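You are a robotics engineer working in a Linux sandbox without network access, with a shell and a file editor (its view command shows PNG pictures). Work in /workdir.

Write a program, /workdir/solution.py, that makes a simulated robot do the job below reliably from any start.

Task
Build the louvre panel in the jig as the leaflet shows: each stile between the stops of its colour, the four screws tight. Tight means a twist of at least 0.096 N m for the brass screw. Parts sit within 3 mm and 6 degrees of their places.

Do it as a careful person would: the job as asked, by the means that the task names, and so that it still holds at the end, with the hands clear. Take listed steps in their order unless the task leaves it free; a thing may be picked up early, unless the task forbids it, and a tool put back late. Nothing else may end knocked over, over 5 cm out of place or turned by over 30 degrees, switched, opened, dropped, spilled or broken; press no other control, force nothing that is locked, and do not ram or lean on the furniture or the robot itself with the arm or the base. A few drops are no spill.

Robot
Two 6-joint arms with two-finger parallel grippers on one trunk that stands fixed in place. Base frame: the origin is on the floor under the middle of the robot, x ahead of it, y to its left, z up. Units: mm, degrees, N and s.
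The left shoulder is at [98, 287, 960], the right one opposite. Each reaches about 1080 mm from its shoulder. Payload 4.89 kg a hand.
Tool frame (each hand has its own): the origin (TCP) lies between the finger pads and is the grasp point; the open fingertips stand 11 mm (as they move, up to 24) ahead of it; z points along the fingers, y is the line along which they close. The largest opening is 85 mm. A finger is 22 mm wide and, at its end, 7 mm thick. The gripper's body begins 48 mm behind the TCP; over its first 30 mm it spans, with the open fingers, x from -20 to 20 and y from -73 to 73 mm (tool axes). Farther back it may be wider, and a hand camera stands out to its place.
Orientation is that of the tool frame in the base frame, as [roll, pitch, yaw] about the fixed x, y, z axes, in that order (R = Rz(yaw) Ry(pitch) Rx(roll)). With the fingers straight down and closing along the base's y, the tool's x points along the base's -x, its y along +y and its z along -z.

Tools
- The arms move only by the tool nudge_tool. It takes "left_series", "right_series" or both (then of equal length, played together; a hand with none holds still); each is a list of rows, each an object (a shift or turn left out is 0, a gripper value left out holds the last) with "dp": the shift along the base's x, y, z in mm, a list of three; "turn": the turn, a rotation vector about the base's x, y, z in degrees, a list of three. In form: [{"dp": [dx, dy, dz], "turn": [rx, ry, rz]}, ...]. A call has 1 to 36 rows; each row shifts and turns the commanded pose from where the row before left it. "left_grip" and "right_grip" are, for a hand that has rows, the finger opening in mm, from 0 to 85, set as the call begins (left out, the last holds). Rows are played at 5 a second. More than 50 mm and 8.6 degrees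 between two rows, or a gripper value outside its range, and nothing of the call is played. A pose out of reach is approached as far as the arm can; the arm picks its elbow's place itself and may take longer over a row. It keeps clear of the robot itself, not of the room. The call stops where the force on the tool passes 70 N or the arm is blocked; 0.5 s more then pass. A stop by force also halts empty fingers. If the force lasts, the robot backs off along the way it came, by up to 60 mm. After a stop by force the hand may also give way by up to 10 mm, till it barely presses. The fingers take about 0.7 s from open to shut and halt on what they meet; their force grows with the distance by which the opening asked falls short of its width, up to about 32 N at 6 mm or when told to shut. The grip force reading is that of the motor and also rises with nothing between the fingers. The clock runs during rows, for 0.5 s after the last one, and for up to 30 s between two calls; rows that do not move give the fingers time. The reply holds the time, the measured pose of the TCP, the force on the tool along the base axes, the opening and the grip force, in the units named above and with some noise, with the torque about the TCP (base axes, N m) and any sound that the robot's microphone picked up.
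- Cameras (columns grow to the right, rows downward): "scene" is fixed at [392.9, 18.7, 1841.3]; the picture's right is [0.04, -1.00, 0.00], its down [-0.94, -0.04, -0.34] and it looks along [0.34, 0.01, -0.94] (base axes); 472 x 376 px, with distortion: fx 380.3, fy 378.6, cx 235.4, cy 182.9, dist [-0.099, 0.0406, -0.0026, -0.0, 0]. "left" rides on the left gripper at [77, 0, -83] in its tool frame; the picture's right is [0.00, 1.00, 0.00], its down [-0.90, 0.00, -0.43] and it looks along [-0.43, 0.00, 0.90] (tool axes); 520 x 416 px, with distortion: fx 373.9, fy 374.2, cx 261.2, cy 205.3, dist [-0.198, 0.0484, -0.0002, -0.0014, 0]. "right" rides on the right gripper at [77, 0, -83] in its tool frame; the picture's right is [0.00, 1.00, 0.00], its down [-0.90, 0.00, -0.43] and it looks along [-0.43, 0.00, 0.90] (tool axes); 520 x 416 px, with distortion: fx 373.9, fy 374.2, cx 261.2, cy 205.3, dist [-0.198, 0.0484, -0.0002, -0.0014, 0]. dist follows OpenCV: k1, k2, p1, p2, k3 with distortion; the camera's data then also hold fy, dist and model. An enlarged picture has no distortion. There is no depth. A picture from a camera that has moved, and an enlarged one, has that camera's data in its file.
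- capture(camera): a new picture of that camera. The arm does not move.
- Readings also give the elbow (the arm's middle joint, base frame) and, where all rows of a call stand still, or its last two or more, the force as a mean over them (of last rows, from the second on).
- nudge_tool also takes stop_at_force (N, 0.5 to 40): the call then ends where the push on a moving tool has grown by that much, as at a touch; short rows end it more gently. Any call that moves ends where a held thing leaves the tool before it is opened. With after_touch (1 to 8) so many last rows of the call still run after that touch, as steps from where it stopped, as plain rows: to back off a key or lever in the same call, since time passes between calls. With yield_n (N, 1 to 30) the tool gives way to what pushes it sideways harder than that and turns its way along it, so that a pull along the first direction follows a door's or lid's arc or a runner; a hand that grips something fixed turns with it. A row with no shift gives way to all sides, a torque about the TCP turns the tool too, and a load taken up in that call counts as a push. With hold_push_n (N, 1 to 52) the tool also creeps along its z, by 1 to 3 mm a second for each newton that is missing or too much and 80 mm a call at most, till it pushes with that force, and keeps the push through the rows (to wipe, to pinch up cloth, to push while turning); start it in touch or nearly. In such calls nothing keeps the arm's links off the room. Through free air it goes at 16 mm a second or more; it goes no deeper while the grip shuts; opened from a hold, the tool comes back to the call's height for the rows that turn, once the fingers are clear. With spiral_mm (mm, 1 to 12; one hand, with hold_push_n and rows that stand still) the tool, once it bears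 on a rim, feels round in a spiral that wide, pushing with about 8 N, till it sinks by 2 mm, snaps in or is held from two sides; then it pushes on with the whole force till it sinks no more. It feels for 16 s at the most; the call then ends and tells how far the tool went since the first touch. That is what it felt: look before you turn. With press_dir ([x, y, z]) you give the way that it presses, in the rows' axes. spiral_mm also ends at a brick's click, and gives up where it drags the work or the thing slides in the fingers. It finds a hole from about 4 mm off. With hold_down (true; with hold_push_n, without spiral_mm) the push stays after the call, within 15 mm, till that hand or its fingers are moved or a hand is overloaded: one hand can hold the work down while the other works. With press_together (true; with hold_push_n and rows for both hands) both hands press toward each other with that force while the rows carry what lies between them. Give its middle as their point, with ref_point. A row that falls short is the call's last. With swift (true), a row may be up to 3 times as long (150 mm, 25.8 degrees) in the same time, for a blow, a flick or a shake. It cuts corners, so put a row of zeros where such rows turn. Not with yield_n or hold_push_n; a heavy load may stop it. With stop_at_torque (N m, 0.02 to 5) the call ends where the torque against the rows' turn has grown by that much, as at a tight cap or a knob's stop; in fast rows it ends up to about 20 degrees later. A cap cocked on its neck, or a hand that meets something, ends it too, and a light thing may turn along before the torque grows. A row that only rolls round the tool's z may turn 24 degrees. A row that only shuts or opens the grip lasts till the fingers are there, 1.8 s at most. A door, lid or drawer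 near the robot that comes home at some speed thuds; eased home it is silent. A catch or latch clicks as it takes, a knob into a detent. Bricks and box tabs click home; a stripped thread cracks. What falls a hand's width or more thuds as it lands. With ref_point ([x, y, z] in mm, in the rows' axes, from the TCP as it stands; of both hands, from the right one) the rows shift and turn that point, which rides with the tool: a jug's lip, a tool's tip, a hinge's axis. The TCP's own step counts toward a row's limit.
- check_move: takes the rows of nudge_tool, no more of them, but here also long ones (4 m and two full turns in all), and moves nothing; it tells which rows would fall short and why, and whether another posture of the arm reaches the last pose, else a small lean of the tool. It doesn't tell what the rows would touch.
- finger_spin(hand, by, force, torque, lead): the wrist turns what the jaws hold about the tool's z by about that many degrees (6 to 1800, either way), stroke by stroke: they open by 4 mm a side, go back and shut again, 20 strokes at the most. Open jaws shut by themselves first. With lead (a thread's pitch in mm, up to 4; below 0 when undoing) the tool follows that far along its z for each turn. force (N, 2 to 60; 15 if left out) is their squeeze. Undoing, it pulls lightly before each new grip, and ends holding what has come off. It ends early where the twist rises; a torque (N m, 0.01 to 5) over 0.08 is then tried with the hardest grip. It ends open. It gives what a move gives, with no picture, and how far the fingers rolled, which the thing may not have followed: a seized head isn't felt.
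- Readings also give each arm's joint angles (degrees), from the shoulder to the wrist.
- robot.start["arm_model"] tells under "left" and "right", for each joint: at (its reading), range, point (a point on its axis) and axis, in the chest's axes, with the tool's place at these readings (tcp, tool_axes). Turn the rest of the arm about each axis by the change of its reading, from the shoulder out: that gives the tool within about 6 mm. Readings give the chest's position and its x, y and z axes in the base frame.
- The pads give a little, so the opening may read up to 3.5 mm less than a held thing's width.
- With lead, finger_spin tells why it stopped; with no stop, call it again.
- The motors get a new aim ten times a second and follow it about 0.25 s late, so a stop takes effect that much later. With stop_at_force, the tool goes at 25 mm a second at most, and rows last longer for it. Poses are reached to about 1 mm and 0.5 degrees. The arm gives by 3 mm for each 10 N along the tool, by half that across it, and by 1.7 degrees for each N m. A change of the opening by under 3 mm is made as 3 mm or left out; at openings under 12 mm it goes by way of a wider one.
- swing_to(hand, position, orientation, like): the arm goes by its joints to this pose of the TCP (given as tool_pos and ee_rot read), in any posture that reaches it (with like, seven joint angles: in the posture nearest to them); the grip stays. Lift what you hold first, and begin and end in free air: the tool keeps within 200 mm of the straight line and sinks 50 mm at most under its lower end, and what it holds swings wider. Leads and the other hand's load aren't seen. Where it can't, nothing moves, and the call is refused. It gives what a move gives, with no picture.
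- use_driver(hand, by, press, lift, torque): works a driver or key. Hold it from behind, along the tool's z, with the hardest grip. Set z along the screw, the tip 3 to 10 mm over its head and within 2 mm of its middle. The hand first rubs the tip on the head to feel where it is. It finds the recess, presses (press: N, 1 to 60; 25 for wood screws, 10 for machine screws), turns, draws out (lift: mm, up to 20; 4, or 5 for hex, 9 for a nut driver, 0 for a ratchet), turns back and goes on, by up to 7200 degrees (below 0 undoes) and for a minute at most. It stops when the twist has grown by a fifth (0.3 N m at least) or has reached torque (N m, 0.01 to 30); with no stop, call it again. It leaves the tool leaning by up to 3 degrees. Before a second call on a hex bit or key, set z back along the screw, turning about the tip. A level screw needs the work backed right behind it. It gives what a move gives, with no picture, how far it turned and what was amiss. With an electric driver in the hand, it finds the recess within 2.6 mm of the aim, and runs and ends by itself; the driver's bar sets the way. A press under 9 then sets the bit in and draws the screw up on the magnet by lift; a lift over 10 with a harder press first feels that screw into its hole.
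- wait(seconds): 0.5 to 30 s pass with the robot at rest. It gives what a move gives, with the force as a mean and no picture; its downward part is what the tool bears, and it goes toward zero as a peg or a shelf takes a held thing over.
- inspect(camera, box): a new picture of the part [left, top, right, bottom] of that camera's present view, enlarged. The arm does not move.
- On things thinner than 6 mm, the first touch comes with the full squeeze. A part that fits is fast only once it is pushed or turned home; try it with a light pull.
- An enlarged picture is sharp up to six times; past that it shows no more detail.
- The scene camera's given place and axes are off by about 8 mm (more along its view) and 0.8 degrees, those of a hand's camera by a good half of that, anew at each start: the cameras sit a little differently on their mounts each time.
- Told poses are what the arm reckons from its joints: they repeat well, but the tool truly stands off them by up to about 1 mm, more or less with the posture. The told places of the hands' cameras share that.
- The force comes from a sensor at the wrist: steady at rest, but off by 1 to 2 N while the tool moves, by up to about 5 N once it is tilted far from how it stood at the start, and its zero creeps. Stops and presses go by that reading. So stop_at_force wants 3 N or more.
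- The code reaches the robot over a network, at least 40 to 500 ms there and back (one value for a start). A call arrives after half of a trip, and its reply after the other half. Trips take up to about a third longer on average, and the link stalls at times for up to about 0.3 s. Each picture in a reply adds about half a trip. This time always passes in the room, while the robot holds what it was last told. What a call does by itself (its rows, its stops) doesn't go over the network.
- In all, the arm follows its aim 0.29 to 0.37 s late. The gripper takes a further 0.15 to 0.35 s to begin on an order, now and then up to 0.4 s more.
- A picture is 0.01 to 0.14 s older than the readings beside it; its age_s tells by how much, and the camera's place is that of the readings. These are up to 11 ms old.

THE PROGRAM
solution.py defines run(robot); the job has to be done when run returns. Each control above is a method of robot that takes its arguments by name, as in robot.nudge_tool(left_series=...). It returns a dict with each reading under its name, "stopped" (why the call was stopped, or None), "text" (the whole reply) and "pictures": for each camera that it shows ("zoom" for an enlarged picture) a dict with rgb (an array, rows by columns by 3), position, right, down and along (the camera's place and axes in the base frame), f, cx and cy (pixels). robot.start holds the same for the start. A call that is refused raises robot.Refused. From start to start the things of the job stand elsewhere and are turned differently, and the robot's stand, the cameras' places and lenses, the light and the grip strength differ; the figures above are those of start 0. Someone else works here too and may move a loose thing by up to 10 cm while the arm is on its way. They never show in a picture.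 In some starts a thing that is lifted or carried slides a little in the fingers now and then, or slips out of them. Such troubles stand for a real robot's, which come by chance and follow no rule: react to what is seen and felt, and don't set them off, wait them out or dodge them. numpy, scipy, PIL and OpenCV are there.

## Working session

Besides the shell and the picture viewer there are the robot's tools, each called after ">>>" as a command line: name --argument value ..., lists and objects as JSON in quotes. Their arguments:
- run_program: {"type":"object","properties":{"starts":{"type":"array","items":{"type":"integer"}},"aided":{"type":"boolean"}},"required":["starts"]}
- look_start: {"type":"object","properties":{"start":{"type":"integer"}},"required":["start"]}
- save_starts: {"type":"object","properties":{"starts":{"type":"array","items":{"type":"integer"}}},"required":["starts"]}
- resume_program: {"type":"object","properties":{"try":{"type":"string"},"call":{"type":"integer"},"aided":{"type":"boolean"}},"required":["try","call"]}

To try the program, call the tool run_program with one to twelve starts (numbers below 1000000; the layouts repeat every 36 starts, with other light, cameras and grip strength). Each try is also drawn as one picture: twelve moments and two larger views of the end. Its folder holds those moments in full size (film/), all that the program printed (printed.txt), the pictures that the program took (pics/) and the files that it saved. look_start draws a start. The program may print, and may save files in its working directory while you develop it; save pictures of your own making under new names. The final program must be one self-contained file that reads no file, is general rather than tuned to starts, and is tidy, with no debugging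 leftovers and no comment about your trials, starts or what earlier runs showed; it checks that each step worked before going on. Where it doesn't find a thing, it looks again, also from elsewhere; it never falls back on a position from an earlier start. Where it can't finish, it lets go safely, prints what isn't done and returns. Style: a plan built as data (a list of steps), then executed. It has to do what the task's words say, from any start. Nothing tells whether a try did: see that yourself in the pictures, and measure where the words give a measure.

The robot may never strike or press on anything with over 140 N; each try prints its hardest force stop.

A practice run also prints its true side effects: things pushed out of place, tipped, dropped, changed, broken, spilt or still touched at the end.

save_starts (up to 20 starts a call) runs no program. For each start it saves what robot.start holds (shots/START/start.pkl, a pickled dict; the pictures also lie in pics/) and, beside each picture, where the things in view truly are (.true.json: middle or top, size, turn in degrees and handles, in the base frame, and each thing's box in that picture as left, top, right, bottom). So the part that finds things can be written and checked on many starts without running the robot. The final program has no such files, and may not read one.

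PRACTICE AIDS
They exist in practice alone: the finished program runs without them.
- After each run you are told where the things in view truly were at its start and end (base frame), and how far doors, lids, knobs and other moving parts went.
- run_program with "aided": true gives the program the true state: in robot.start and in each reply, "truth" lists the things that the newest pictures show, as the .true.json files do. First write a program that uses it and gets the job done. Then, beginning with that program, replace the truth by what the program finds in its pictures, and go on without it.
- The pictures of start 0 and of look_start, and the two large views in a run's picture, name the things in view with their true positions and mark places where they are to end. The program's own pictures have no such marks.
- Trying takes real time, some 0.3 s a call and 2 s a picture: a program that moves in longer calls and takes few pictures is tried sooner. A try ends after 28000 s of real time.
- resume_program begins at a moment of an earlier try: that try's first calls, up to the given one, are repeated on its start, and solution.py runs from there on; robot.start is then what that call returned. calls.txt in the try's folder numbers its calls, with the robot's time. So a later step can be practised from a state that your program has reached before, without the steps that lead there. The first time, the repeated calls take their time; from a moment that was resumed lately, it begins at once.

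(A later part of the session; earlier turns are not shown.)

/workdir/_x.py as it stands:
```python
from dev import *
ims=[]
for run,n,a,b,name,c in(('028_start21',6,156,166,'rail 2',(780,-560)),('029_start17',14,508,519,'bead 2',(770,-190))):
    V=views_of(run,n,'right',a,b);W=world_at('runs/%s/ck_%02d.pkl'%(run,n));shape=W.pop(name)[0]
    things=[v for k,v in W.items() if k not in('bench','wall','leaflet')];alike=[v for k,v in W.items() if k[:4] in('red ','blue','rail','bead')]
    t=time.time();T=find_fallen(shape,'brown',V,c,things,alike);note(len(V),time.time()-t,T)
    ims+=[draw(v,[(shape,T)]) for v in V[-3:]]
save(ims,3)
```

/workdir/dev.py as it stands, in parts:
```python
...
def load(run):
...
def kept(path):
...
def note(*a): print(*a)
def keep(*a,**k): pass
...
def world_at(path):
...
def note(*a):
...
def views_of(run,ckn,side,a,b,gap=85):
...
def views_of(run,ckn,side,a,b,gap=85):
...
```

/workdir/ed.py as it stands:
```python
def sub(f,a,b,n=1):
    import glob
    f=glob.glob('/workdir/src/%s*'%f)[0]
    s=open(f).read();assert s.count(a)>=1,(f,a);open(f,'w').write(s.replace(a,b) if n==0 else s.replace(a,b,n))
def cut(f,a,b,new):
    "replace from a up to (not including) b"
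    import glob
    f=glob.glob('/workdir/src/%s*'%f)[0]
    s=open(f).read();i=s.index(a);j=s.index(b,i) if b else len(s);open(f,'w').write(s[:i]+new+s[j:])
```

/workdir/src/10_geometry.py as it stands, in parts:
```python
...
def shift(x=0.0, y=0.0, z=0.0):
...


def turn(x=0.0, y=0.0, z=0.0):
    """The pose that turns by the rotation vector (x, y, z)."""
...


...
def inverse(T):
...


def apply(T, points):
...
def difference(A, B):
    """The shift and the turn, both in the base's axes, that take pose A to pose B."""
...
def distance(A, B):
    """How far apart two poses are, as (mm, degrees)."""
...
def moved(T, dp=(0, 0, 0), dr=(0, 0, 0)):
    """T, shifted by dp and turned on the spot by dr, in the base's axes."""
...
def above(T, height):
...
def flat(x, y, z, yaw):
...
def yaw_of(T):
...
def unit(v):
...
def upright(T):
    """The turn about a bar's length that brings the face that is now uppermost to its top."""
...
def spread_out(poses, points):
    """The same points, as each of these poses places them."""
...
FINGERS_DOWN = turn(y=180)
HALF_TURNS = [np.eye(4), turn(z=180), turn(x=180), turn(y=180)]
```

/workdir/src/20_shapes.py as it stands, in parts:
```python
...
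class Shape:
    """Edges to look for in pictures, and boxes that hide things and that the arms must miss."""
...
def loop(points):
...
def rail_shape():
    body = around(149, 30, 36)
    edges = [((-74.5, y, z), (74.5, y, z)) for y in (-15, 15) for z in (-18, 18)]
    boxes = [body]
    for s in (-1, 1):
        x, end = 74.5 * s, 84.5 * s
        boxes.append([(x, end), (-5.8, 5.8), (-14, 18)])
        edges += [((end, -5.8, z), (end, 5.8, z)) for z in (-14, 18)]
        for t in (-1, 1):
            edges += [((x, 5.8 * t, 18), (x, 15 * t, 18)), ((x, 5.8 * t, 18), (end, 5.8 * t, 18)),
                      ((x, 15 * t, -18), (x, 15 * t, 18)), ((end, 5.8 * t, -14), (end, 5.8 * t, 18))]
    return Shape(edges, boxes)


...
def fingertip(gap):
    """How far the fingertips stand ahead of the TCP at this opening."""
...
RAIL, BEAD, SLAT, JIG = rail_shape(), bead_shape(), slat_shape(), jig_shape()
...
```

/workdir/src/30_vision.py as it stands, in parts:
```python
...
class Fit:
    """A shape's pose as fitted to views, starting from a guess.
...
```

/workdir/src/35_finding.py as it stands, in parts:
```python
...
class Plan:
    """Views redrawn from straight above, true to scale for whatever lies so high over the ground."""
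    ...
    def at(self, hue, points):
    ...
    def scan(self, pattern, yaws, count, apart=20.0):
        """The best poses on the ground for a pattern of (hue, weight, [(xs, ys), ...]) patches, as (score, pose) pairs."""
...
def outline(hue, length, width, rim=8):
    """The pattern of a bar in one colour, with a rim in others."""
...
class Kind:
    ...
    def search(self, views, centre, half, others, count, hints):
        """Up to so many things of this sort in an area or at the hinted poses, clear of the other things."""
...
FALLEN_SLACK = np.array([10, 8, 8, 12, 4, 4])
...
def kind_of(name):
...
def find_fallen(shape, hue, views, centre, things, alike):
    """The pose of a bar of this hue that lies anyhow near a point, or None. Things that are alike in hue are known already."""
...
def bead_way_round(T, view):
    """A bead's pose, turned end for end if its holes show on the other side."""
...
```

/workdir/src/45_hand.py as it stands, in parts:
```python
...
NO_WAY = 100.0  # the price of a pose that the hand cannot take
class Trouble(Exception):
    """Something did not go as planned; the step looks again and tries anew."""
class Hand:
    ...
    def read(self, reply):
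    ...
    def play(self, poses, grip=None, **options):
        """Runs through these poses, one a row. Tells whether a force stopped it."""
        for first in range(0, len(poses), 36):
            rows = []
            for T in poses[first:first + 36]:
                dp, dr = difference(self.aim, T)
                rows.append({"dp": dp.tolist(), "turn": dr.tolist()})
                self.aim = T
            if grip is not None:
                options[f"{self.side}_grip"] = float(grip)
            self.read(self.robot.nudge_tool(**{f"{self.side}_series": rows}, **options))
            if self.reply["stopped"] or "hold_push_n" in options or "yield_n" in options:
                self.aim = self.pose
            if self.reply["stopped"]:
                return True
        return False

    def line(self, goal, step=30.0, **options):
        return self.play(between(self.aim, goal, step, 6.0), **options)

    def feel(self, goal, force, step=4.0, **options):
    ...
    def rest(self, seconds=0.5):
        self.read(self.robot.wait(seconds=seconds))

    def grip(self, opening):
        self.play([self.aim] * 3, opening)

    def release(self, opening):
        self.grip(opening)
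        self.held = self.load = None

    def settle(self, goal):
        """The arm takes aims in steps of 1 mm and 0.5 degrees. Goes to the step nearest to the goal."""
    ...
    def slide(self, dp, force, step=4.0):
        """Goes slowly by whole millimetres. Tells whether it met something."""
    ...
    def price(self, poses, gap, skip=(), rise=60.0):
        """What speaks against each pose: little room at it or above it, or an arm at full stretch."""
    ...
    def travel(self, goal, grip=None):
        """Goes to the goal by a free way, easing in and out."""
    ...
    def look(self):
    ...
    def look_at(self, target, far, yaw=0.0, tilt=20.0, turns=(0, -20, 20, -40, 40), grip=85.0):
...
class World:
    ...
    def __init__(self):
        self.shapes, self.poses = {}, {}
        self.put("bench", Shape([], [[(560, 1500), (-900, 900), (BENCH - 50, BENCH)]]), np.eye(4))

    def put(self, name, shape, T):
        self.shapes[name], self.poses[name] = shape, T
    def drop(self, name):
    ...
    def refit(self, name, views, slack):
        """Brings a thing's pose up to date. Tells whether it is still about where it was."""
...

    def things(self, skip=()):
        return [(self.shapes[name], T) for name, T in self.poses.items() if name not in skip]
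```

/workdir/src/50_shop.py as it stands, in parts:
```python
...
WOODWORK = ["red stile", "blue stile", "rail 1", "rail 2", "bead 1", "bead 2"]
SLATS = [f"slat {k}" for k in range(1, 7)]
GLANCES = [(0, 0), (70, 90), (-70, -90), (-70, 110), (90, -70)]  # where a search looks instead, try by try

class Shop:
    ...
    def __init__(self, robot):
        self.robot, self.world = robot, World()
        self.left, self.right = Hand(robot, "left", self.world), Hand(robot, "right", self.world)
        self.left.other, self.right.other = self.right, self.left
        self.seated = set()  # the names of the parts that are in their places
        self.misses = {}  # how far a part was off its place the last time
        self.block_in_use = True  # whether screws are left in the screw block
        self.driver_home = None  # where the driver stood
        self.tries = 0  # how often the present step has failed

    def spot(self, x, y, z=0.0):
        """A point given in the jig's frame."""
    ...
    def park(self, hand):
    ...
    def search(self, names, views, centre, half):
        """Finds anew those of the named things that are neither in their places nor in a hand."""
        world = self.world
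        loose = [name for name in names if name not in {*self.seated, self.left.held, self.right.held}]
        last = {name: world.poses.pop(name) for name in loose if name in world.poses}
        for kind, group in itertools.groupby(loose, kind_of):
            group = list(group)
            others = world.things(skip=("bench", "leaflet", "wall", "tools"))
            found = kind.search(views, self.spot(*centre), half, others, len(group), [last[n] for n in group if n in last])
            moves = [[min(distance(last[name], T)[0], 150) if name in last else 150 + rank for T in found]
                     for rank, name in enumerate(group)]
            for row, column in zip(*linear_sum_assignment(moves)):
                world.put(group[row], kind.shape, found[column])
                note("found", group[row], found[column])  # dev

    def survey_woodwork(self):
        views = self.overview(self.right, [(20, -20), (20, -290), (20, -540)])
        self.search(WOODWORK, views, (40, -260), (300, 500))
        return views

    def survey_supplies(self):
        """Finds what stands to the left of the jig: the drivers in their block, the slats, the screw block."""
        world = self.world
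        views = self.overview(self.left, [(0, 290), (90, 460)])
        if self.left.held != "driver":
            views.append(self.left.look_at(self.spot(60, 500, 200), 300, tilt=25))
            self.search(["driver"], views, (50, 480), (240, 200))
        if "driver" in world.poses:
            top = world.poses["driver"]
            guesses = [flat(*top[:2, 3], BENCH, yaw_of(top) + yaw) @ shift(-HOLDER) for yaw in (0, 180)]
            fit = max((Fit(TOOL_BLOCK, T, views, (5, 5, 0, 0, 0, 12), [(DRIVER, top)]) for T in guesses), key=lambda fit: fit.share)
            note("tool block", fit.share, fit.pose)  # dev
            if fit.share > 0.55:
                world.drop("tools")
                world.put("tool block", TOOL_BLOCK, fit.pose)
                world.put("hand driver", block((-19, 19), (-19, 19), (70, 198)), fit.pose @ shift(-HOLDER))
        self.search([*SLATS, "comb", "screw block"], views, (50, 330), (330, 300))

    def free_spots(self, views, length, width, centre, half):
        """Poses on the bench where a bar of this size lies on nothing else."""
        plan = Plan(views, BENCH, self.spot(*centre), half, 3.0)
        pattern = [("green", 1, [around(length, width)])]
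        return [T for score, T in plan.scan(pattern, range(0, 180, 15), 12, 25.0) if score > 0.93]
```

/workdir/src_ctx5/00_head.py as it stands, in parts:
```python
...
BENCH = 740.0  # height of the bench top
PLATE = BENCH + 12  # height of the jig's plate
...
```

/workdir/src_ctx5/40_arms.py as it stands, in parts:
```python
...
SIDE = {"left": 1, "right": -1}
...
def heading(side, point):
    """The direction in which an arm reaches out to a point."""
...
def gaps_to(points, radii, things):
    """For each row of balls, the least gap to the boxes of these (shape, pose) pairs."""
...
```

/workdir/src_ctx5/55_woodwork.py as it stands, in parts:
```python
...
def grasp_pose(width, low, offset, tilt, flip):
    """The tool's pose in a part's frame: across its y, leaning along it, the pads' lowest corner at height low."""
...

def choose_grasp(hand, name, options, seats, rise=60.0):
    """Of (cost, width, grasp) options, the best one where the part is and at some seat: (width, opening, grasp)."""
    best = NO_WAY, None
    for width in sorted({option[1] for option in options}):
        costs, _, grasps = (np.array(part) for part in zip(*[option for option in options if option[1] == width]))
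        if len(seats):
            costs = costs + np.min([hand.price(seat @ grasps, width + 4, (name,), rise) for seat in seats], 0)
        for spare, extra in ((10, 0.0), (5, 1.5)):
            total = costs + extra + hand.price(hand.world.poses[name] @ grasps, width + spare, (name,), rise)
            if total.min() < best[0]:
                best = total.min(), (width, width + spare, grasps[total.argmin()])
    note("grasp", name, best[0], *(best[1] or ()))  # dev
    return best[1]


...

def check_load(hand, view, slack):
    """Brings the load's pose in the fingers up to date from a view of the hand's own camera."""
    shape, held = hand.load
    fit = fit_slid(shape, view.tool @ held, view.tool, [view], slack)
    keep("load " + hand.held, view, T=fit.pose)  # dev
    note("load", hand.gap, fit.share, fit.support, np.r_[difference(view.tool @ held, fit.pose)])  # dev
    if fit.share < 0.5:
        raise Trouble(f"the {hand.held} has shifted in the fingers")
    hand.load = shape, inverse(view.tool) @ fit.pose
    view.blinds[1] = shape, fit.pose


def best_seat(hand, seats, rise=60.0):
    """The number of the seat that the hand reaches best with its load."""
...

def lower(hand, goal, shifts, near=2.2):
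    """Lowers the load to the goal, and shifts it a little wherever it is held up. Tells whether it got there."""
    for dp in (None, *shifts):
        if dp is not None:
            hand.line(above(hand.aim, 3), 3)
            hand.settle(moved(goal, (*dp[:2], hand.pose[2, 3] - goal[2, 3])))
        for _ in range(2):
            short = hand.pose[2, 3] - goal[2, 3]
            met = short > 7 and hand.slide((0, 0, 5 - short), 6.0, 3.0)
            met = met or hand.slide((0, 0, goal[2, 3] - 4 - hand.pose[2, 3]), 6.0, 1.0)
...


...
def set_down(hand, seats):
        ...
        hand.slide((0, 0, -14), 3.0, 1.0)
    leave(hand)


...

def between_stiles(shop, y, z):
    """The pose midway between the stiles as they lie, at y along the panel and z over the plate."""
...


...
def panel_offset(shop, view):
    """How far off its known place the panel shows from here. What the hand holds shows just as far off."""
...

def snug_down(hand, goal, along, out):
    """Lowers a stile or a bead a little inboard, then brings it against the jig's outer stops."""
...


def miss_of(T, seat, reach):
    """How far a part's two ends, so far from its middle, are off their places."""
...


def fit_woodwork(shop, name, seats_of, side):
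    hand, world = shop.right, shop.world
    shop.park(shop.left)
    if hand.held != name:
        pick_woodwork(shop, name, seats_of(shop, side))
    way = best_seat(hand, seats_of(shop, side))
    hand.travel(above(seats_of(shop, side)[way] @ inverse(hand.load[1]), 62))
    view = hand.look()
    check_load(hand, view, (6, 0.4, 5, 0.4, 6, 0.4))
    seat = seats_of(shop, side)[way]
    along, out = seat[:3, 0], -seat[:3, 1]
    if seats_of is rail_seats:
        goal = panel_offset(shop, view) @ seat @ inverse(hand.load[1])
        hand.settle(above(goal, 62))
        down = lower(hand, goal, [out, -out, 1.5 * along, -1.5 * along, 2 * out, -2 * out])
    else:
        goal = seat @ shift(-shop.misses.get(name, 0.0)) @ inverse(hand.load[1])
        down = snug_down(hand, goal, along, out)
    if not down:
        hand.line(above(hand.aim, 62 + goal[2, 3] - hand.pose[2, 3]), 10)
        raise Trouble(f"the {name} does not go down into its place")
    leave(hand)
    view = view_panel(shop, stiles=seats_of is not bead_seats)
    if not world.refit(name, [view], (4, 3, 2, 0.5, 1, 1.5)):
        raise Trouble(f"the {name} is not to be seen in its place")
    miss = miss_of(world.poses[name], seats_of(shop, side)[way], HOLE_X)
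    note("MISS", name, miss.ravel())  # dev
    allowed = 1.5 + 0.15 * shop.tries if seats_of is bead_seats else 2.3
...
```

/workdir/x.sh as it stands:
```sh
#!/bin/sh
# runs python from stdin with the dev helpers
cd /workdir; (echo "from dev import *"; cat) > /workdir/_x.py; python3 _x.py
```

```bash
cd /workdir && cat > /tmp/e.py <<'E'
from ed import *
cut('20','        edges += [((end, -5.8, z), (end, 5.8, z)) for z in (-14, 18)]','    return Shape(edges, boxes)','''        edges += loop([(end, -5.8, -14), (end, 5.8, -14), (end, 5.8, 18), (end, -5.8, 18)])
        edges += [((x, -15, -18), (x, 15, -18))]
        for t in (-1, 1):
            edges += [((x, 5.8 * t, 18), (x, 15 * t, 18)), ((x, 15 * t, -18), (x, 15 * t, 18))]
            edges += [((x, 5.8 * t, z), (end, 5.8 * t, z)) for z in (-14, 18)]
''')
sub('45','''            self.read(self.robot.nudge_tool(**{f"{self.side}_series": rows}, **options))
            if self.reply["stopped"] or "hold_push_n" in options or "yield_n" in options:
                self.aim = self.pose
            if self.reply["stopped"]:
                return True
''','''            self.read(self.robot.nudge_tool(**{f"{self.side}_series": rows}, **options))
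            stopped = self.reply["stopped"]
            if stopped or "hold_push_n" in options:
                self.aim = self.pose
            if "left the tool" in str(stopped):
                self.rest(1.0)
            self.mind_load()
            if stopped:
                return True
''')
sub('45','''        self.read(self.robot.wait(seconds=seconds))
''','''        self.read(self.robot.wait(seconds=seconds))
        self.mind_load()

    def mind_load(self):
        """Raises Trouble if the fingers have shut on nothing where they held something."""
        if self.held and self.gap < 2.5:
            name, self.world.lost[self.held] = self.held, self.pose @ self.load[1]
            self.held = self.load = None
            raise Trouble(f"the {name} has slipped out of the {self.side} hand")
''')
sub('45','''        self.shapes, self.poses = {}, {}
''','''        self.shapes, self.poses = {}, {}
        self.lost = {}  # where things were last seen that have fallen or are not found
        self.snags = []  # where the fingers have failed to grip
''')
sub('45','''    def things(self, skip=()):
        return [(self.shapes[name], T) for name, T in self.poses.items() if name not in skip]
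''','''    def things(self, skip=()):
        return [(self.shapes[name], T) for name, T in self.poses.items() if name not in skip]

    def on_bench(self):
        """The things whose true shapes are known."""
        return self.things(skip=("bench", "leaflet", "wall", "tools"))
''')
cut('50','        last = {name: world.poses.pop','            found = kind.search','''        last = {name: world.poses.pop(name, world.lost.get(name)) for name in loose if name in {*world.poses, *world.lost}}
        for kind, group in itertools.groupby(loose, kind_of):
            group, others = list(group), world.on_bench()
''')
sub('50','''                note("found", group[row], found[column])  # dev
''','''                note("found", group[row], found[column])  # dev
        world.lost.update({name: T for name, T in last.items() if name not in world.poses})
''')
sub('50','views = self.overview(self.right, [(20, -20), (20, -290), (20, -540)])','views = self.overview(self.right, RIGHT_SIDE)')
sub('50','GLANCES = [','RIGHT_SIDE = [(20, -20), (20, -290), (20, -540)]  # the spots that show the jig and the bench to its right\nGLANCES = [')
sub('50','''        self.search([*SLATS, "comb", "screw block"], views, (50, 330), (330, 300))
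''','''        self.search([*SLATS, "comb", "screw block"], views, (50, 330), (330, 300))
        return views
''')
cut('50','    def free_spots(',None,'''    def hunt(self, hand, name, overview):
        """Finds a part that may have fallen and lie anyhow: where it was last, else where its colour shows."""
        world, shape = self.world, kind_of(name).shape
        hue, family = ("white", SLATS) if name in SLATS else ("brown", WOODWORK)
        last = [T for T in (world.poses.pop(name, None), world.lost.get(name)) if T is not None]
        alike = [(world.shapes[other], world.poses[other]) for other in family if other in world.poses]
        plan = Plan(overview, 20, self.spot(20, 200 * SIDE[hand.side]), (240, 460), 4.0, alike)
        patches = plan.scan(outline(hue, 130, 12, 16), range(0, 180, 10), 2, 100.0)
        searched = []
        for T in [*last, *(T for score, T in patches if score > 0.2)]:
            centre = np.r_[T[:2, 3], BENCH + 30]
            if all(np.linalg.norm(centre - spot) > 70 for spot in searched):
                searched.append(centre)
                views = [hand.look_at(centre, 340, heading(hand.side, centre) + yaw, 24) for yaw in (-50, 0, 50)]
                pose = find_fallen(shape, hue, views, centre, world.on_bench(), alike)
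                [keep("hunt " + name, view, T=pose, centre=centre, world=dict(world.poses)) for view in views]  # dev
                note("HUNT", name, centre, pose)  # dev
                if pose is not None:
                    world.lost[name] = pose
                    return world.put(name, shape, pose)
        raise Trouble(f"the {name} is not to be seen")

    def locate(self, hand, name, survey):
        """The pose of a loose part, from a close look at it."""
        world, kind = self.world, kind_of(name)
        if self.tries or name not in world.poses:
            overview = survey()
            if name not in world.poses or name in world.lost or self.tries > 2:
                self.hunt(hand, name, overview)
        T = world.poses[name]
        yaw = (yaw_of(T) + 90 * (1 + (name in WOODWORK))) % 180 - 90
        view = hand.look_at(T[:3, 3], 260, yaw, 15, (0, 180, -180, -30, 30, -60, 60, -90, 90))
        keep("pre " + name, view, T=T)  # dev
        if not world.refit(name, [view], kind.slack):
            raise Trouble(f"the {name} is not where it was")
        T = world.poses[name]
        if kind.shape in (BEAD, SLAT) and T[2, 2] < 0:
            T = T @ turn(x=180)
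        world.poses[name] = bead_way_round(T, view) if kind.shape is BEAD else T
        return world.poses[name]

    def free_spots(self, length, width):
        """Poses on the bench or on the jig's plate where a bar of this size has room, the handiest first."""
        jig, plan = self.right.jig, Plan(self.overview(self.right, RIGHT_SIDE), 0, self.spot(20, -300), (320, 480), 3.0)
        patch = np.array(list(itertools.product(np.linspace(-0.5, 0.5, 24) * (length + 16), np.linspace(-0.5, 0.5, 6) * (width + 26), [0])))
        spots = np.array([jig @ flat(x, y, BENCH - PLATE, yaw)
                          for x in range(-140, 201, 17) for y in range(-600, -190, 17) for yaw in range(0, 180, 15)])
        spots = spots[plan.at("green", spread_out(spots, patch)).mean(1) > 0.93]
        spots = np.array([*spots, *(jig @ flat(x, y, 0, 90) for x in (-20, 0, 20, 40) for y in (0, -20))])
        room = gaps_to(spread_out(shift(z=9) @ spots, patch), np.zeros(len(patch)), self.world.on_bench())
        order = np.argsort(np.abs(spots[:, 0, 3] - jig[0, 3] + 20) / 40 - np.minimum(room, 9))
        return spots[order][room[order] > 1]
''')

cut('55','def choose_grasp','def check_load','''def bar_grasps(shape, T, depths, offsets, tilts, lean=0):
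    """(cost, width, grasp) options across a bar that lies at this pose; the first depths and offsets are liked best."""
    R = upright(T)
    _, width, height = np.abs(shape.size @ R[:3, :3]).round()
    depths = [height - 0.9, height - 3] if height < 12 else depths
    return [(abs(tilt - lean) / 8 + abs(abs(offset) - abs(offsets[0])) / 12 + 2.5 * rank, width,
             R @ turn(z=flip) @ grasp_pose(width, height / 2 - depth, offset, tilt, 0))
            for rank, depth in enumerate(depths) for flip in (0, 180) for tilt in tilts for offset in offsets]


def choose_grasp(hand, name, options, seats, rise=60.0, T=None):
    """Of (cost, width, grasp) options, the best one where the part is, or at T, and at some seat: (width, opening, grasp)."""
    best, T = (NO_WAY, None), hand.world.poses[name] if T is None else T
    for width in sorted({option[1] for option in options}):
        costs, _, grasps = (np.array(part) for part in zip(*[option for option in options if option[1] == width]))
        if len(seats):
            costs = costs + np.min([hand.price(seat @ grasps, width + 4, (name,), rise) for seat in seats], 0)
        for snag in hand.world.snags:
            costs = costs + 8 * (np.linalg.norm((T @ grasps)[:, :3, 3] - snag, axis=1) < 15)
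        for spare, extra in ((10, 0.0), (5, 1.5)):
            total = costs + extra + hand.price(T @ grasps, width + spare, (name,), rise)
            if total.min() < best[0]:
                best = total.min(), (width, width + spare, grasps[total.argmin()])
    note("grasp", name, best[0], *(best[1] or ()))  # dev
    return best[1]


def way_out(tool):
    """The steepest way up between the pads of a tool at this pose."""
    across = tool[:3, 1]
    return unit((0, 0, 1.001) - across * across[2])


def between_pads(measured, grasp):
    """A load's pose in the tool frame: as measured, but square and midway between the pads."""
    (x, _, z), (_, pitch, _) = difference(inverse(grasp), measured)
    return moved(inverse(grasp), (x, 0, z), (0, pitch, 0))


def take(hand, name, choice, slack, rise=60.0, touch=False):
    """Grips a thing as chosen, after a last look from above, and lifts it. With touch, feels for the bench first."""
    if choice is None:
        raise Trouble(f"there is no way to grip the {name}")
    world, (width, opening, grasp) = hand.world, choice
    up = way_out(world.poses[name] @ grasp)
    hand.travel(moved(world.poses[name] @ grasp, rise * up), opening)
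    view = hand.look()
    keep("hover " + name, view, T=world.poses[name])  # dev
    if not world.refit(name, [view], slack):
        raise Trouble(f"the {name} has been moved")
    goal = world.poses[name] @ grasp
    hand.settle(moved(goal, np.round(rise * up)))
    if not hand.slide((4 * touch - rise) * up, 6.0) and touch:
        hand.slide((0, 0, -7), 3.0, 1.0)
    if distance(hand.pose, goal)[0] < 3.2:
        hand.grip(0)
    note("gripped", hand.gap, hand.force, np.r_[difference(goal, hand.pose)])  # dev
    if abs(hand.gap - width) > 3.5:
        world.snags.append(goal[:3, 3])
        hand.grip(max(opening, hand.gap + 5))
        hand.line(moved(hand.aim, rise * up), 15)
        raise Trouble(f"the fingers did not close on the {name}")
    hand.held, hand.load = name, (world.shapes[name], between_pads(inverse(hand.pose) @ world.poses[name], grasp))
    world.drop(name)
    world.lost.pop(name, None)
    if hand.line(above(hand.aim, 15), 5) or hand.line(above(hand.aim, rise - 15), 15):
        raise Trouble(f"the {name} did not come up")


def fit_slid(hand, tool, views, slack):
    """The fit of a hand's load, with its tool at this pose. If need be, it is sought further down between the pads."""
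    shape, held = hand.load
    best = Fit(shape, tool @ held, views, slack)
    if min(best.share, best.support) < 0.7:
        pinch, enough = tool @ shift(z=fingertip(hand.gap) - 5), best.share + best.support + 0.25
        for sag, swing in itertools.product(np.arange(5) * slack[2], (0, -8, 8, -16, 16)):
            T = moved(pinch, -sag * way_out(tool), swing * tool[:3, 1]) @ inverse(pinch) @ tool @ held
            fit = Fit(shape, T, views, slack)
            if fit.share + fit.support > enough:
                best, enough = fit, fit.share + fit.support + 0.05
    return best


''')
sub('55','fit = fit_slid(shape, view.tool @ held, view.tool, [view], slack)','fit = fit_slid(hand, view.tool, [view], slack)')
cut('55','def lower(','def between_stiles','''def lower(hand, goal, mouth):
    """Lowers the load to the goal's height, most gently between the two heights of mouth. Tells how far short it stays.

    A part that is caught at one end turns in the fingers at a light push, so a twist ends the descent too."""
    stages = (mouth[0], 6.0, 3.0), (mouth[1], 3.5, 0.5), (5, 6.0, 3.0), (-4, 6.0, 1.0)
    idle, before, short = hand.torque, np.inf, hand.pose[2, 3] - goal[2, 3]
    while 1.0 < short < before - 1.2 and np.linalg.norm(hand.torque - idle) < 0.25:
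        height, force, step = next(stage for stage in stages if short > stage[0] + 2)
        met = hand.slide((0, 0, height - short), force, step)
        before, short = short, hand.pose[2, 3] - goal[2, 3]
        note("down", met, hand.force, hand.torque - idle, np.r_[difference(goal, hand.pose)])  # dev
    return short


def leave(hand, rise=60.0):
    """Lets go of the load where it stands, and draws the fingers off it."""
    shape, held = hand.load
    hand.world.put(hand.held, shape, hand.pose @ held)
    hand.release(hand.gap + 6)
    hand.line(moved(hand.aim, rise * way_out(hand.aim)), 15)


def set_down(hand, seats):
    """Sets the load down gently, at the best of these poses."""
    goal = seats[best_seat(hand, seats)] @ inverse(hand.load[1])
    hand.travel(above(goal, 60))
    if not hand.slide((0, 0, -52), 4.0):
        hand.slide((0, 0, -14), 3.0, 1.0)
    note("set down", hand.held, hand.force, goal, np.r_[difference(goal, hand.pose)])  # dev
    leave(hand)


# ---------------------------------------------------------------- stiles, rails and beads

GRIP_SLACK = (1.5, 3, 1, 0.3, 0.3, 1)
LOAD_SLACK = (6, 0.4, 5, 0.4, 6, 0.4)
SEARCH = [(0, 0), (-1, 0), (1, 0), (0, 1), (0, -1), (0, 0), (-2, 0), (2, 0)]  # the shifts tried where a part does not go in


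def woodwork_grasps(shape, T, depths=(25, 18, 12)):
    return bar_grasps(shape, T, depths, np.array([0, -1, 1, -2, 2, -3, 3]) * 0.08 * shape.size[0], range(-40, 41, 8))


def lay_aside(shop, name, seats=()):
    """Lays a part on a free spot from where it can be brought to one of the seats.

    One that does not lie the right way up is set down on an edge, so that it tips over onto its next face."""
    hand, world, shape = shop.right, shop.world, kind_of(name).shape
    T = world.poses[name] if hand.held != name else FINGERS_DOWN @ hand.load[1]
    R = upright(T)
    length, width, height = np.abs(shape.size @ R[:3, :3])
    tipping = R[2, 2] < 0.5
    if hand.held != name:
        world.drop(name)
    spots = shop.free_spots(length, width + 30 * tipping)
    if hand.held != name:
        world.put(name, shape, T)
        take(hand, name, choose_grasp(hand, name, woodwork_grasps(shape, T, (10,) if tipping else (18, 12)), ()), GRIP_SLACK)
    tilt = tipping * (np.degrees(np.arctan2(width, height)) + 7)
    lift = (width * np.sin(np.radians(tilt)) + height * np.cos(np.radians(tilt))) / 2
    rolls = [side * tilt for side in (-1, 1) if (turn(x=90 * side) @ inverse(R))[2, 2] > -0.5] if tipping else [0]
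    rests = np.array([spot @ flat(0, 0, lift, yaw) @ turn(x=roll) @ inverse(R) for spot in spots for yaw in (0, 180) for roll in rolls])
    if not len(rests):
        raise Trouble(f"there is no room on the bench for the {name}")
    prices = hand.price(rests @ inverse(hand.load[1]), hand.gap + 6) + np.linspace(0, 3, len(rests))
    rests = rests[np.argsort(prices)]
    if len(seats) and not tipping:
        options = woodwork_grasps(shape, np.eye(4), (18,))
        tried = rests[::max(1, len(rests) // 60)][:40]
        rests = list(itertools.islice((T for T in tried if choose_grasp(hand, name, options, seats, T=T)), 3)) or rests
    set_down(hand, rests[:3])
    if tipping:
        world.lost[name] = world.poses.pop(name)


def pick_woodwork(shop, name, seats):
    hand = shop.right
    for _ in range(4):
        T = shop.locate(hand, name, shop.survey_woodwork)
        choice = choose_grasp(hand, name, woodwork_grasps(kind_of(name).shape, T), seats) if upright(T)[2, 2] > 0.5 else None
        if choice is not None:
            return take(hand, name, choice, GRIP_SLACK)
        lay_aside(shop, name, seats)
    raise Trouble(f"the {name} does not come to lie where it can be taken")


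def clear_jig(shop):
    """Looks for the woodwork, and moves what lies on the jig to the bench."""
    hand, world = shop.right, shop.world
    if hand.held:
        lay_aside(shop, hand.held)
    overview = shop.survey_woodwork()
    for name in WOODWORK:
        if name not in world.poses:
            shop.hunt(hand, name, overview)
    for name in WOODWORK:
        if np.all(np.abs(apply(inverse(hand.jig) @ world.poses[name], world.shapes[name].skin)[:, :2]) < (118, 150), 1).any():
            shop.locate(hand, name, shop.survey_woodwork)
            lay_aside(shop, name, plate=False)


''')
cut('55','def snug_down','def miss_of','''def snug_down(hand, goal, out, mouth):
    """Lowers a stile or a bead a little inboard, then brings it against the jig's outer stops. Tells how far short it stays."""
    hand.settle(above(moved(goal, -2 * out), hand.pose[2, 3] - goal[2, 3]))
    short = lower(hand, goal, mouth)
    if short > 4.5:
        return short
    hand.line(above(hand.aim, 2), 2)
    hand.slide(5 * out, 3.0, 0.5)
    note("against", hand.force, np.r_[difference(goal, hand.pose)])  # dev
    return lower(hand, goal, mouth)


''')
cut('55','def fit_woodwork','    leave(hand)\n    view = view_panel','''def fit_woodwork(shop, name, seats_of, side):
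    hand, world = shop.right, shop.world
    shop.park(shop.left)
    if hand.held:
        lay_aside(shop, hand.held)
    pick_woodwork(shop, name, seats_of(shop, side))
    way = best_seat(hand, seats_of(shop, side))
    seat = seats_of(shop, side)[way]
    along, out = seat[:3, 0], -seat[:3, 1]
    for dx, dy in SEARCH:
        hand.travel(above(seat @ inverse(hand.load[1]), 62))
        view = hand.look()
        check_load(hand, view, LOAD_SLACK)
        best_seat(hand, [seat])
        if seats_of is rail_seats:
            goal = panel_offset(shop, view) @ seat @ shift(dx, dy) @ inverse(hand.load[1])
            hand.settle(above(goal, 62))
            short = lower(hand, goal, (39, 28))
        else:
            goal = seat @ shift(1.5 * dx - shop.misses.get(name, 0.0), dy) @ inverse(hand.load[1])
            short = snug_down(hand, goal, out, (46, 38) if seats_of is stile_seats else (11, 4))
        if short < 2.2:
            break
        hand.line(above(hand.aim, 62 - short), 10)
    else:
        raise Trouble(f"the {name} does not go down into its place")
''')
sub('55','''        raise Trouble(f"the {name} is not to be seen in its place")''','''        raise Trouble(f"the {name} is not to be seen in its place")''')
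sub('55','def lay_aside(shop, name, seats=()):','def lay_aside(shop, name, seats=()):')
sub('55','lay_aside(shop, name, plate=False)','lay_aside(shop, name)')
sub('50','''        spots = np.array([*spots, *(jig @ flat(x, y, 0, 90) for x in (-20, 0, 20, 40) for y in (0, -20))])
''','''        if self.jig_cleared:
            spots = np.array([*spots, *(jig @ flat(x, y, 0, 90) for x in (-20, 0, 20, 40) for y in (0, -20))])
''')
sub('50','''        self.block_in_use =''','''        self.jig_cleared = False  # whether the jig's plate may serve to lay a part on for a while
        self.block_in_use =''')
sub('55','''            lay_aside(shop, name)


def between''','''            lay_aside(shop, name)
    shop.jig_cleared = True


def between''')
E
python3 /tmp/e.py && ./x.sh <<'E'
for run,n,a,b,name,c in(('028_start21',6,156,166,'rail 2',(780,-560)),):
    V=views_of(run,n,'right',a,b);W=world_at('runs/%s/ck_%02d.pkl'%(run,n));shape=W.pop(name)[0]
    things=[v for k,v in W.items() if k not in('bench','wall','leaflet')];alike=[v for k,v in W.items() if k[:4] in('red ','blue','rail','bead')]
    T=shift(808.4,-549.9,754.9)@turn(z=12.8)@turn(x=90)
    print([(round(f.score,1),round(f.share,2)) for f in[Fit(shape,T@h,V,FALLEN_SLACK/2,things) for h in HALF_TURNS]])
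for f in glob.glob('runs/029*/v*pre_rail*'):
    v=kept(f);print([(round(float(f.score),1),round(float(f.share),2)) for f in[Fit(RAIL,v.k['T']@h,[v],FALLEN_SLACK/2) for h in HALF_TURNS]])
E
```

```text
[(np.float64(76.6), np.float64(0.96)), (np.float64(76.6), np.float64(0.96)), (np.float64(71.1), np.float64(0.93)), (np.float64(71.1), np.float64(0.93))]
[(70.1, 1.0), (70.1, 1.0), (63.6, 0.94), (63.6, 0.94)]
[(64.3, 0.96), (64.3, 0.96), (54.3, 0.88), (54.3, 0.88)]
[(65.9, 0.97), (65.9, 0.97), (56.1, 0.89), (56.1, 0.89)]
[(69.8, 1.0), (69.8, 1.0), (55.3, 0.88), (55.3, 0.88)]
[(69.6, 1.0), (69.6, 1.0), (57.0, 0.89), (57.0, 0.89)]
[(66.9, 0.98), (66.9, 0.98), (62.3, 0.93), (62.3, 0.93)]
```

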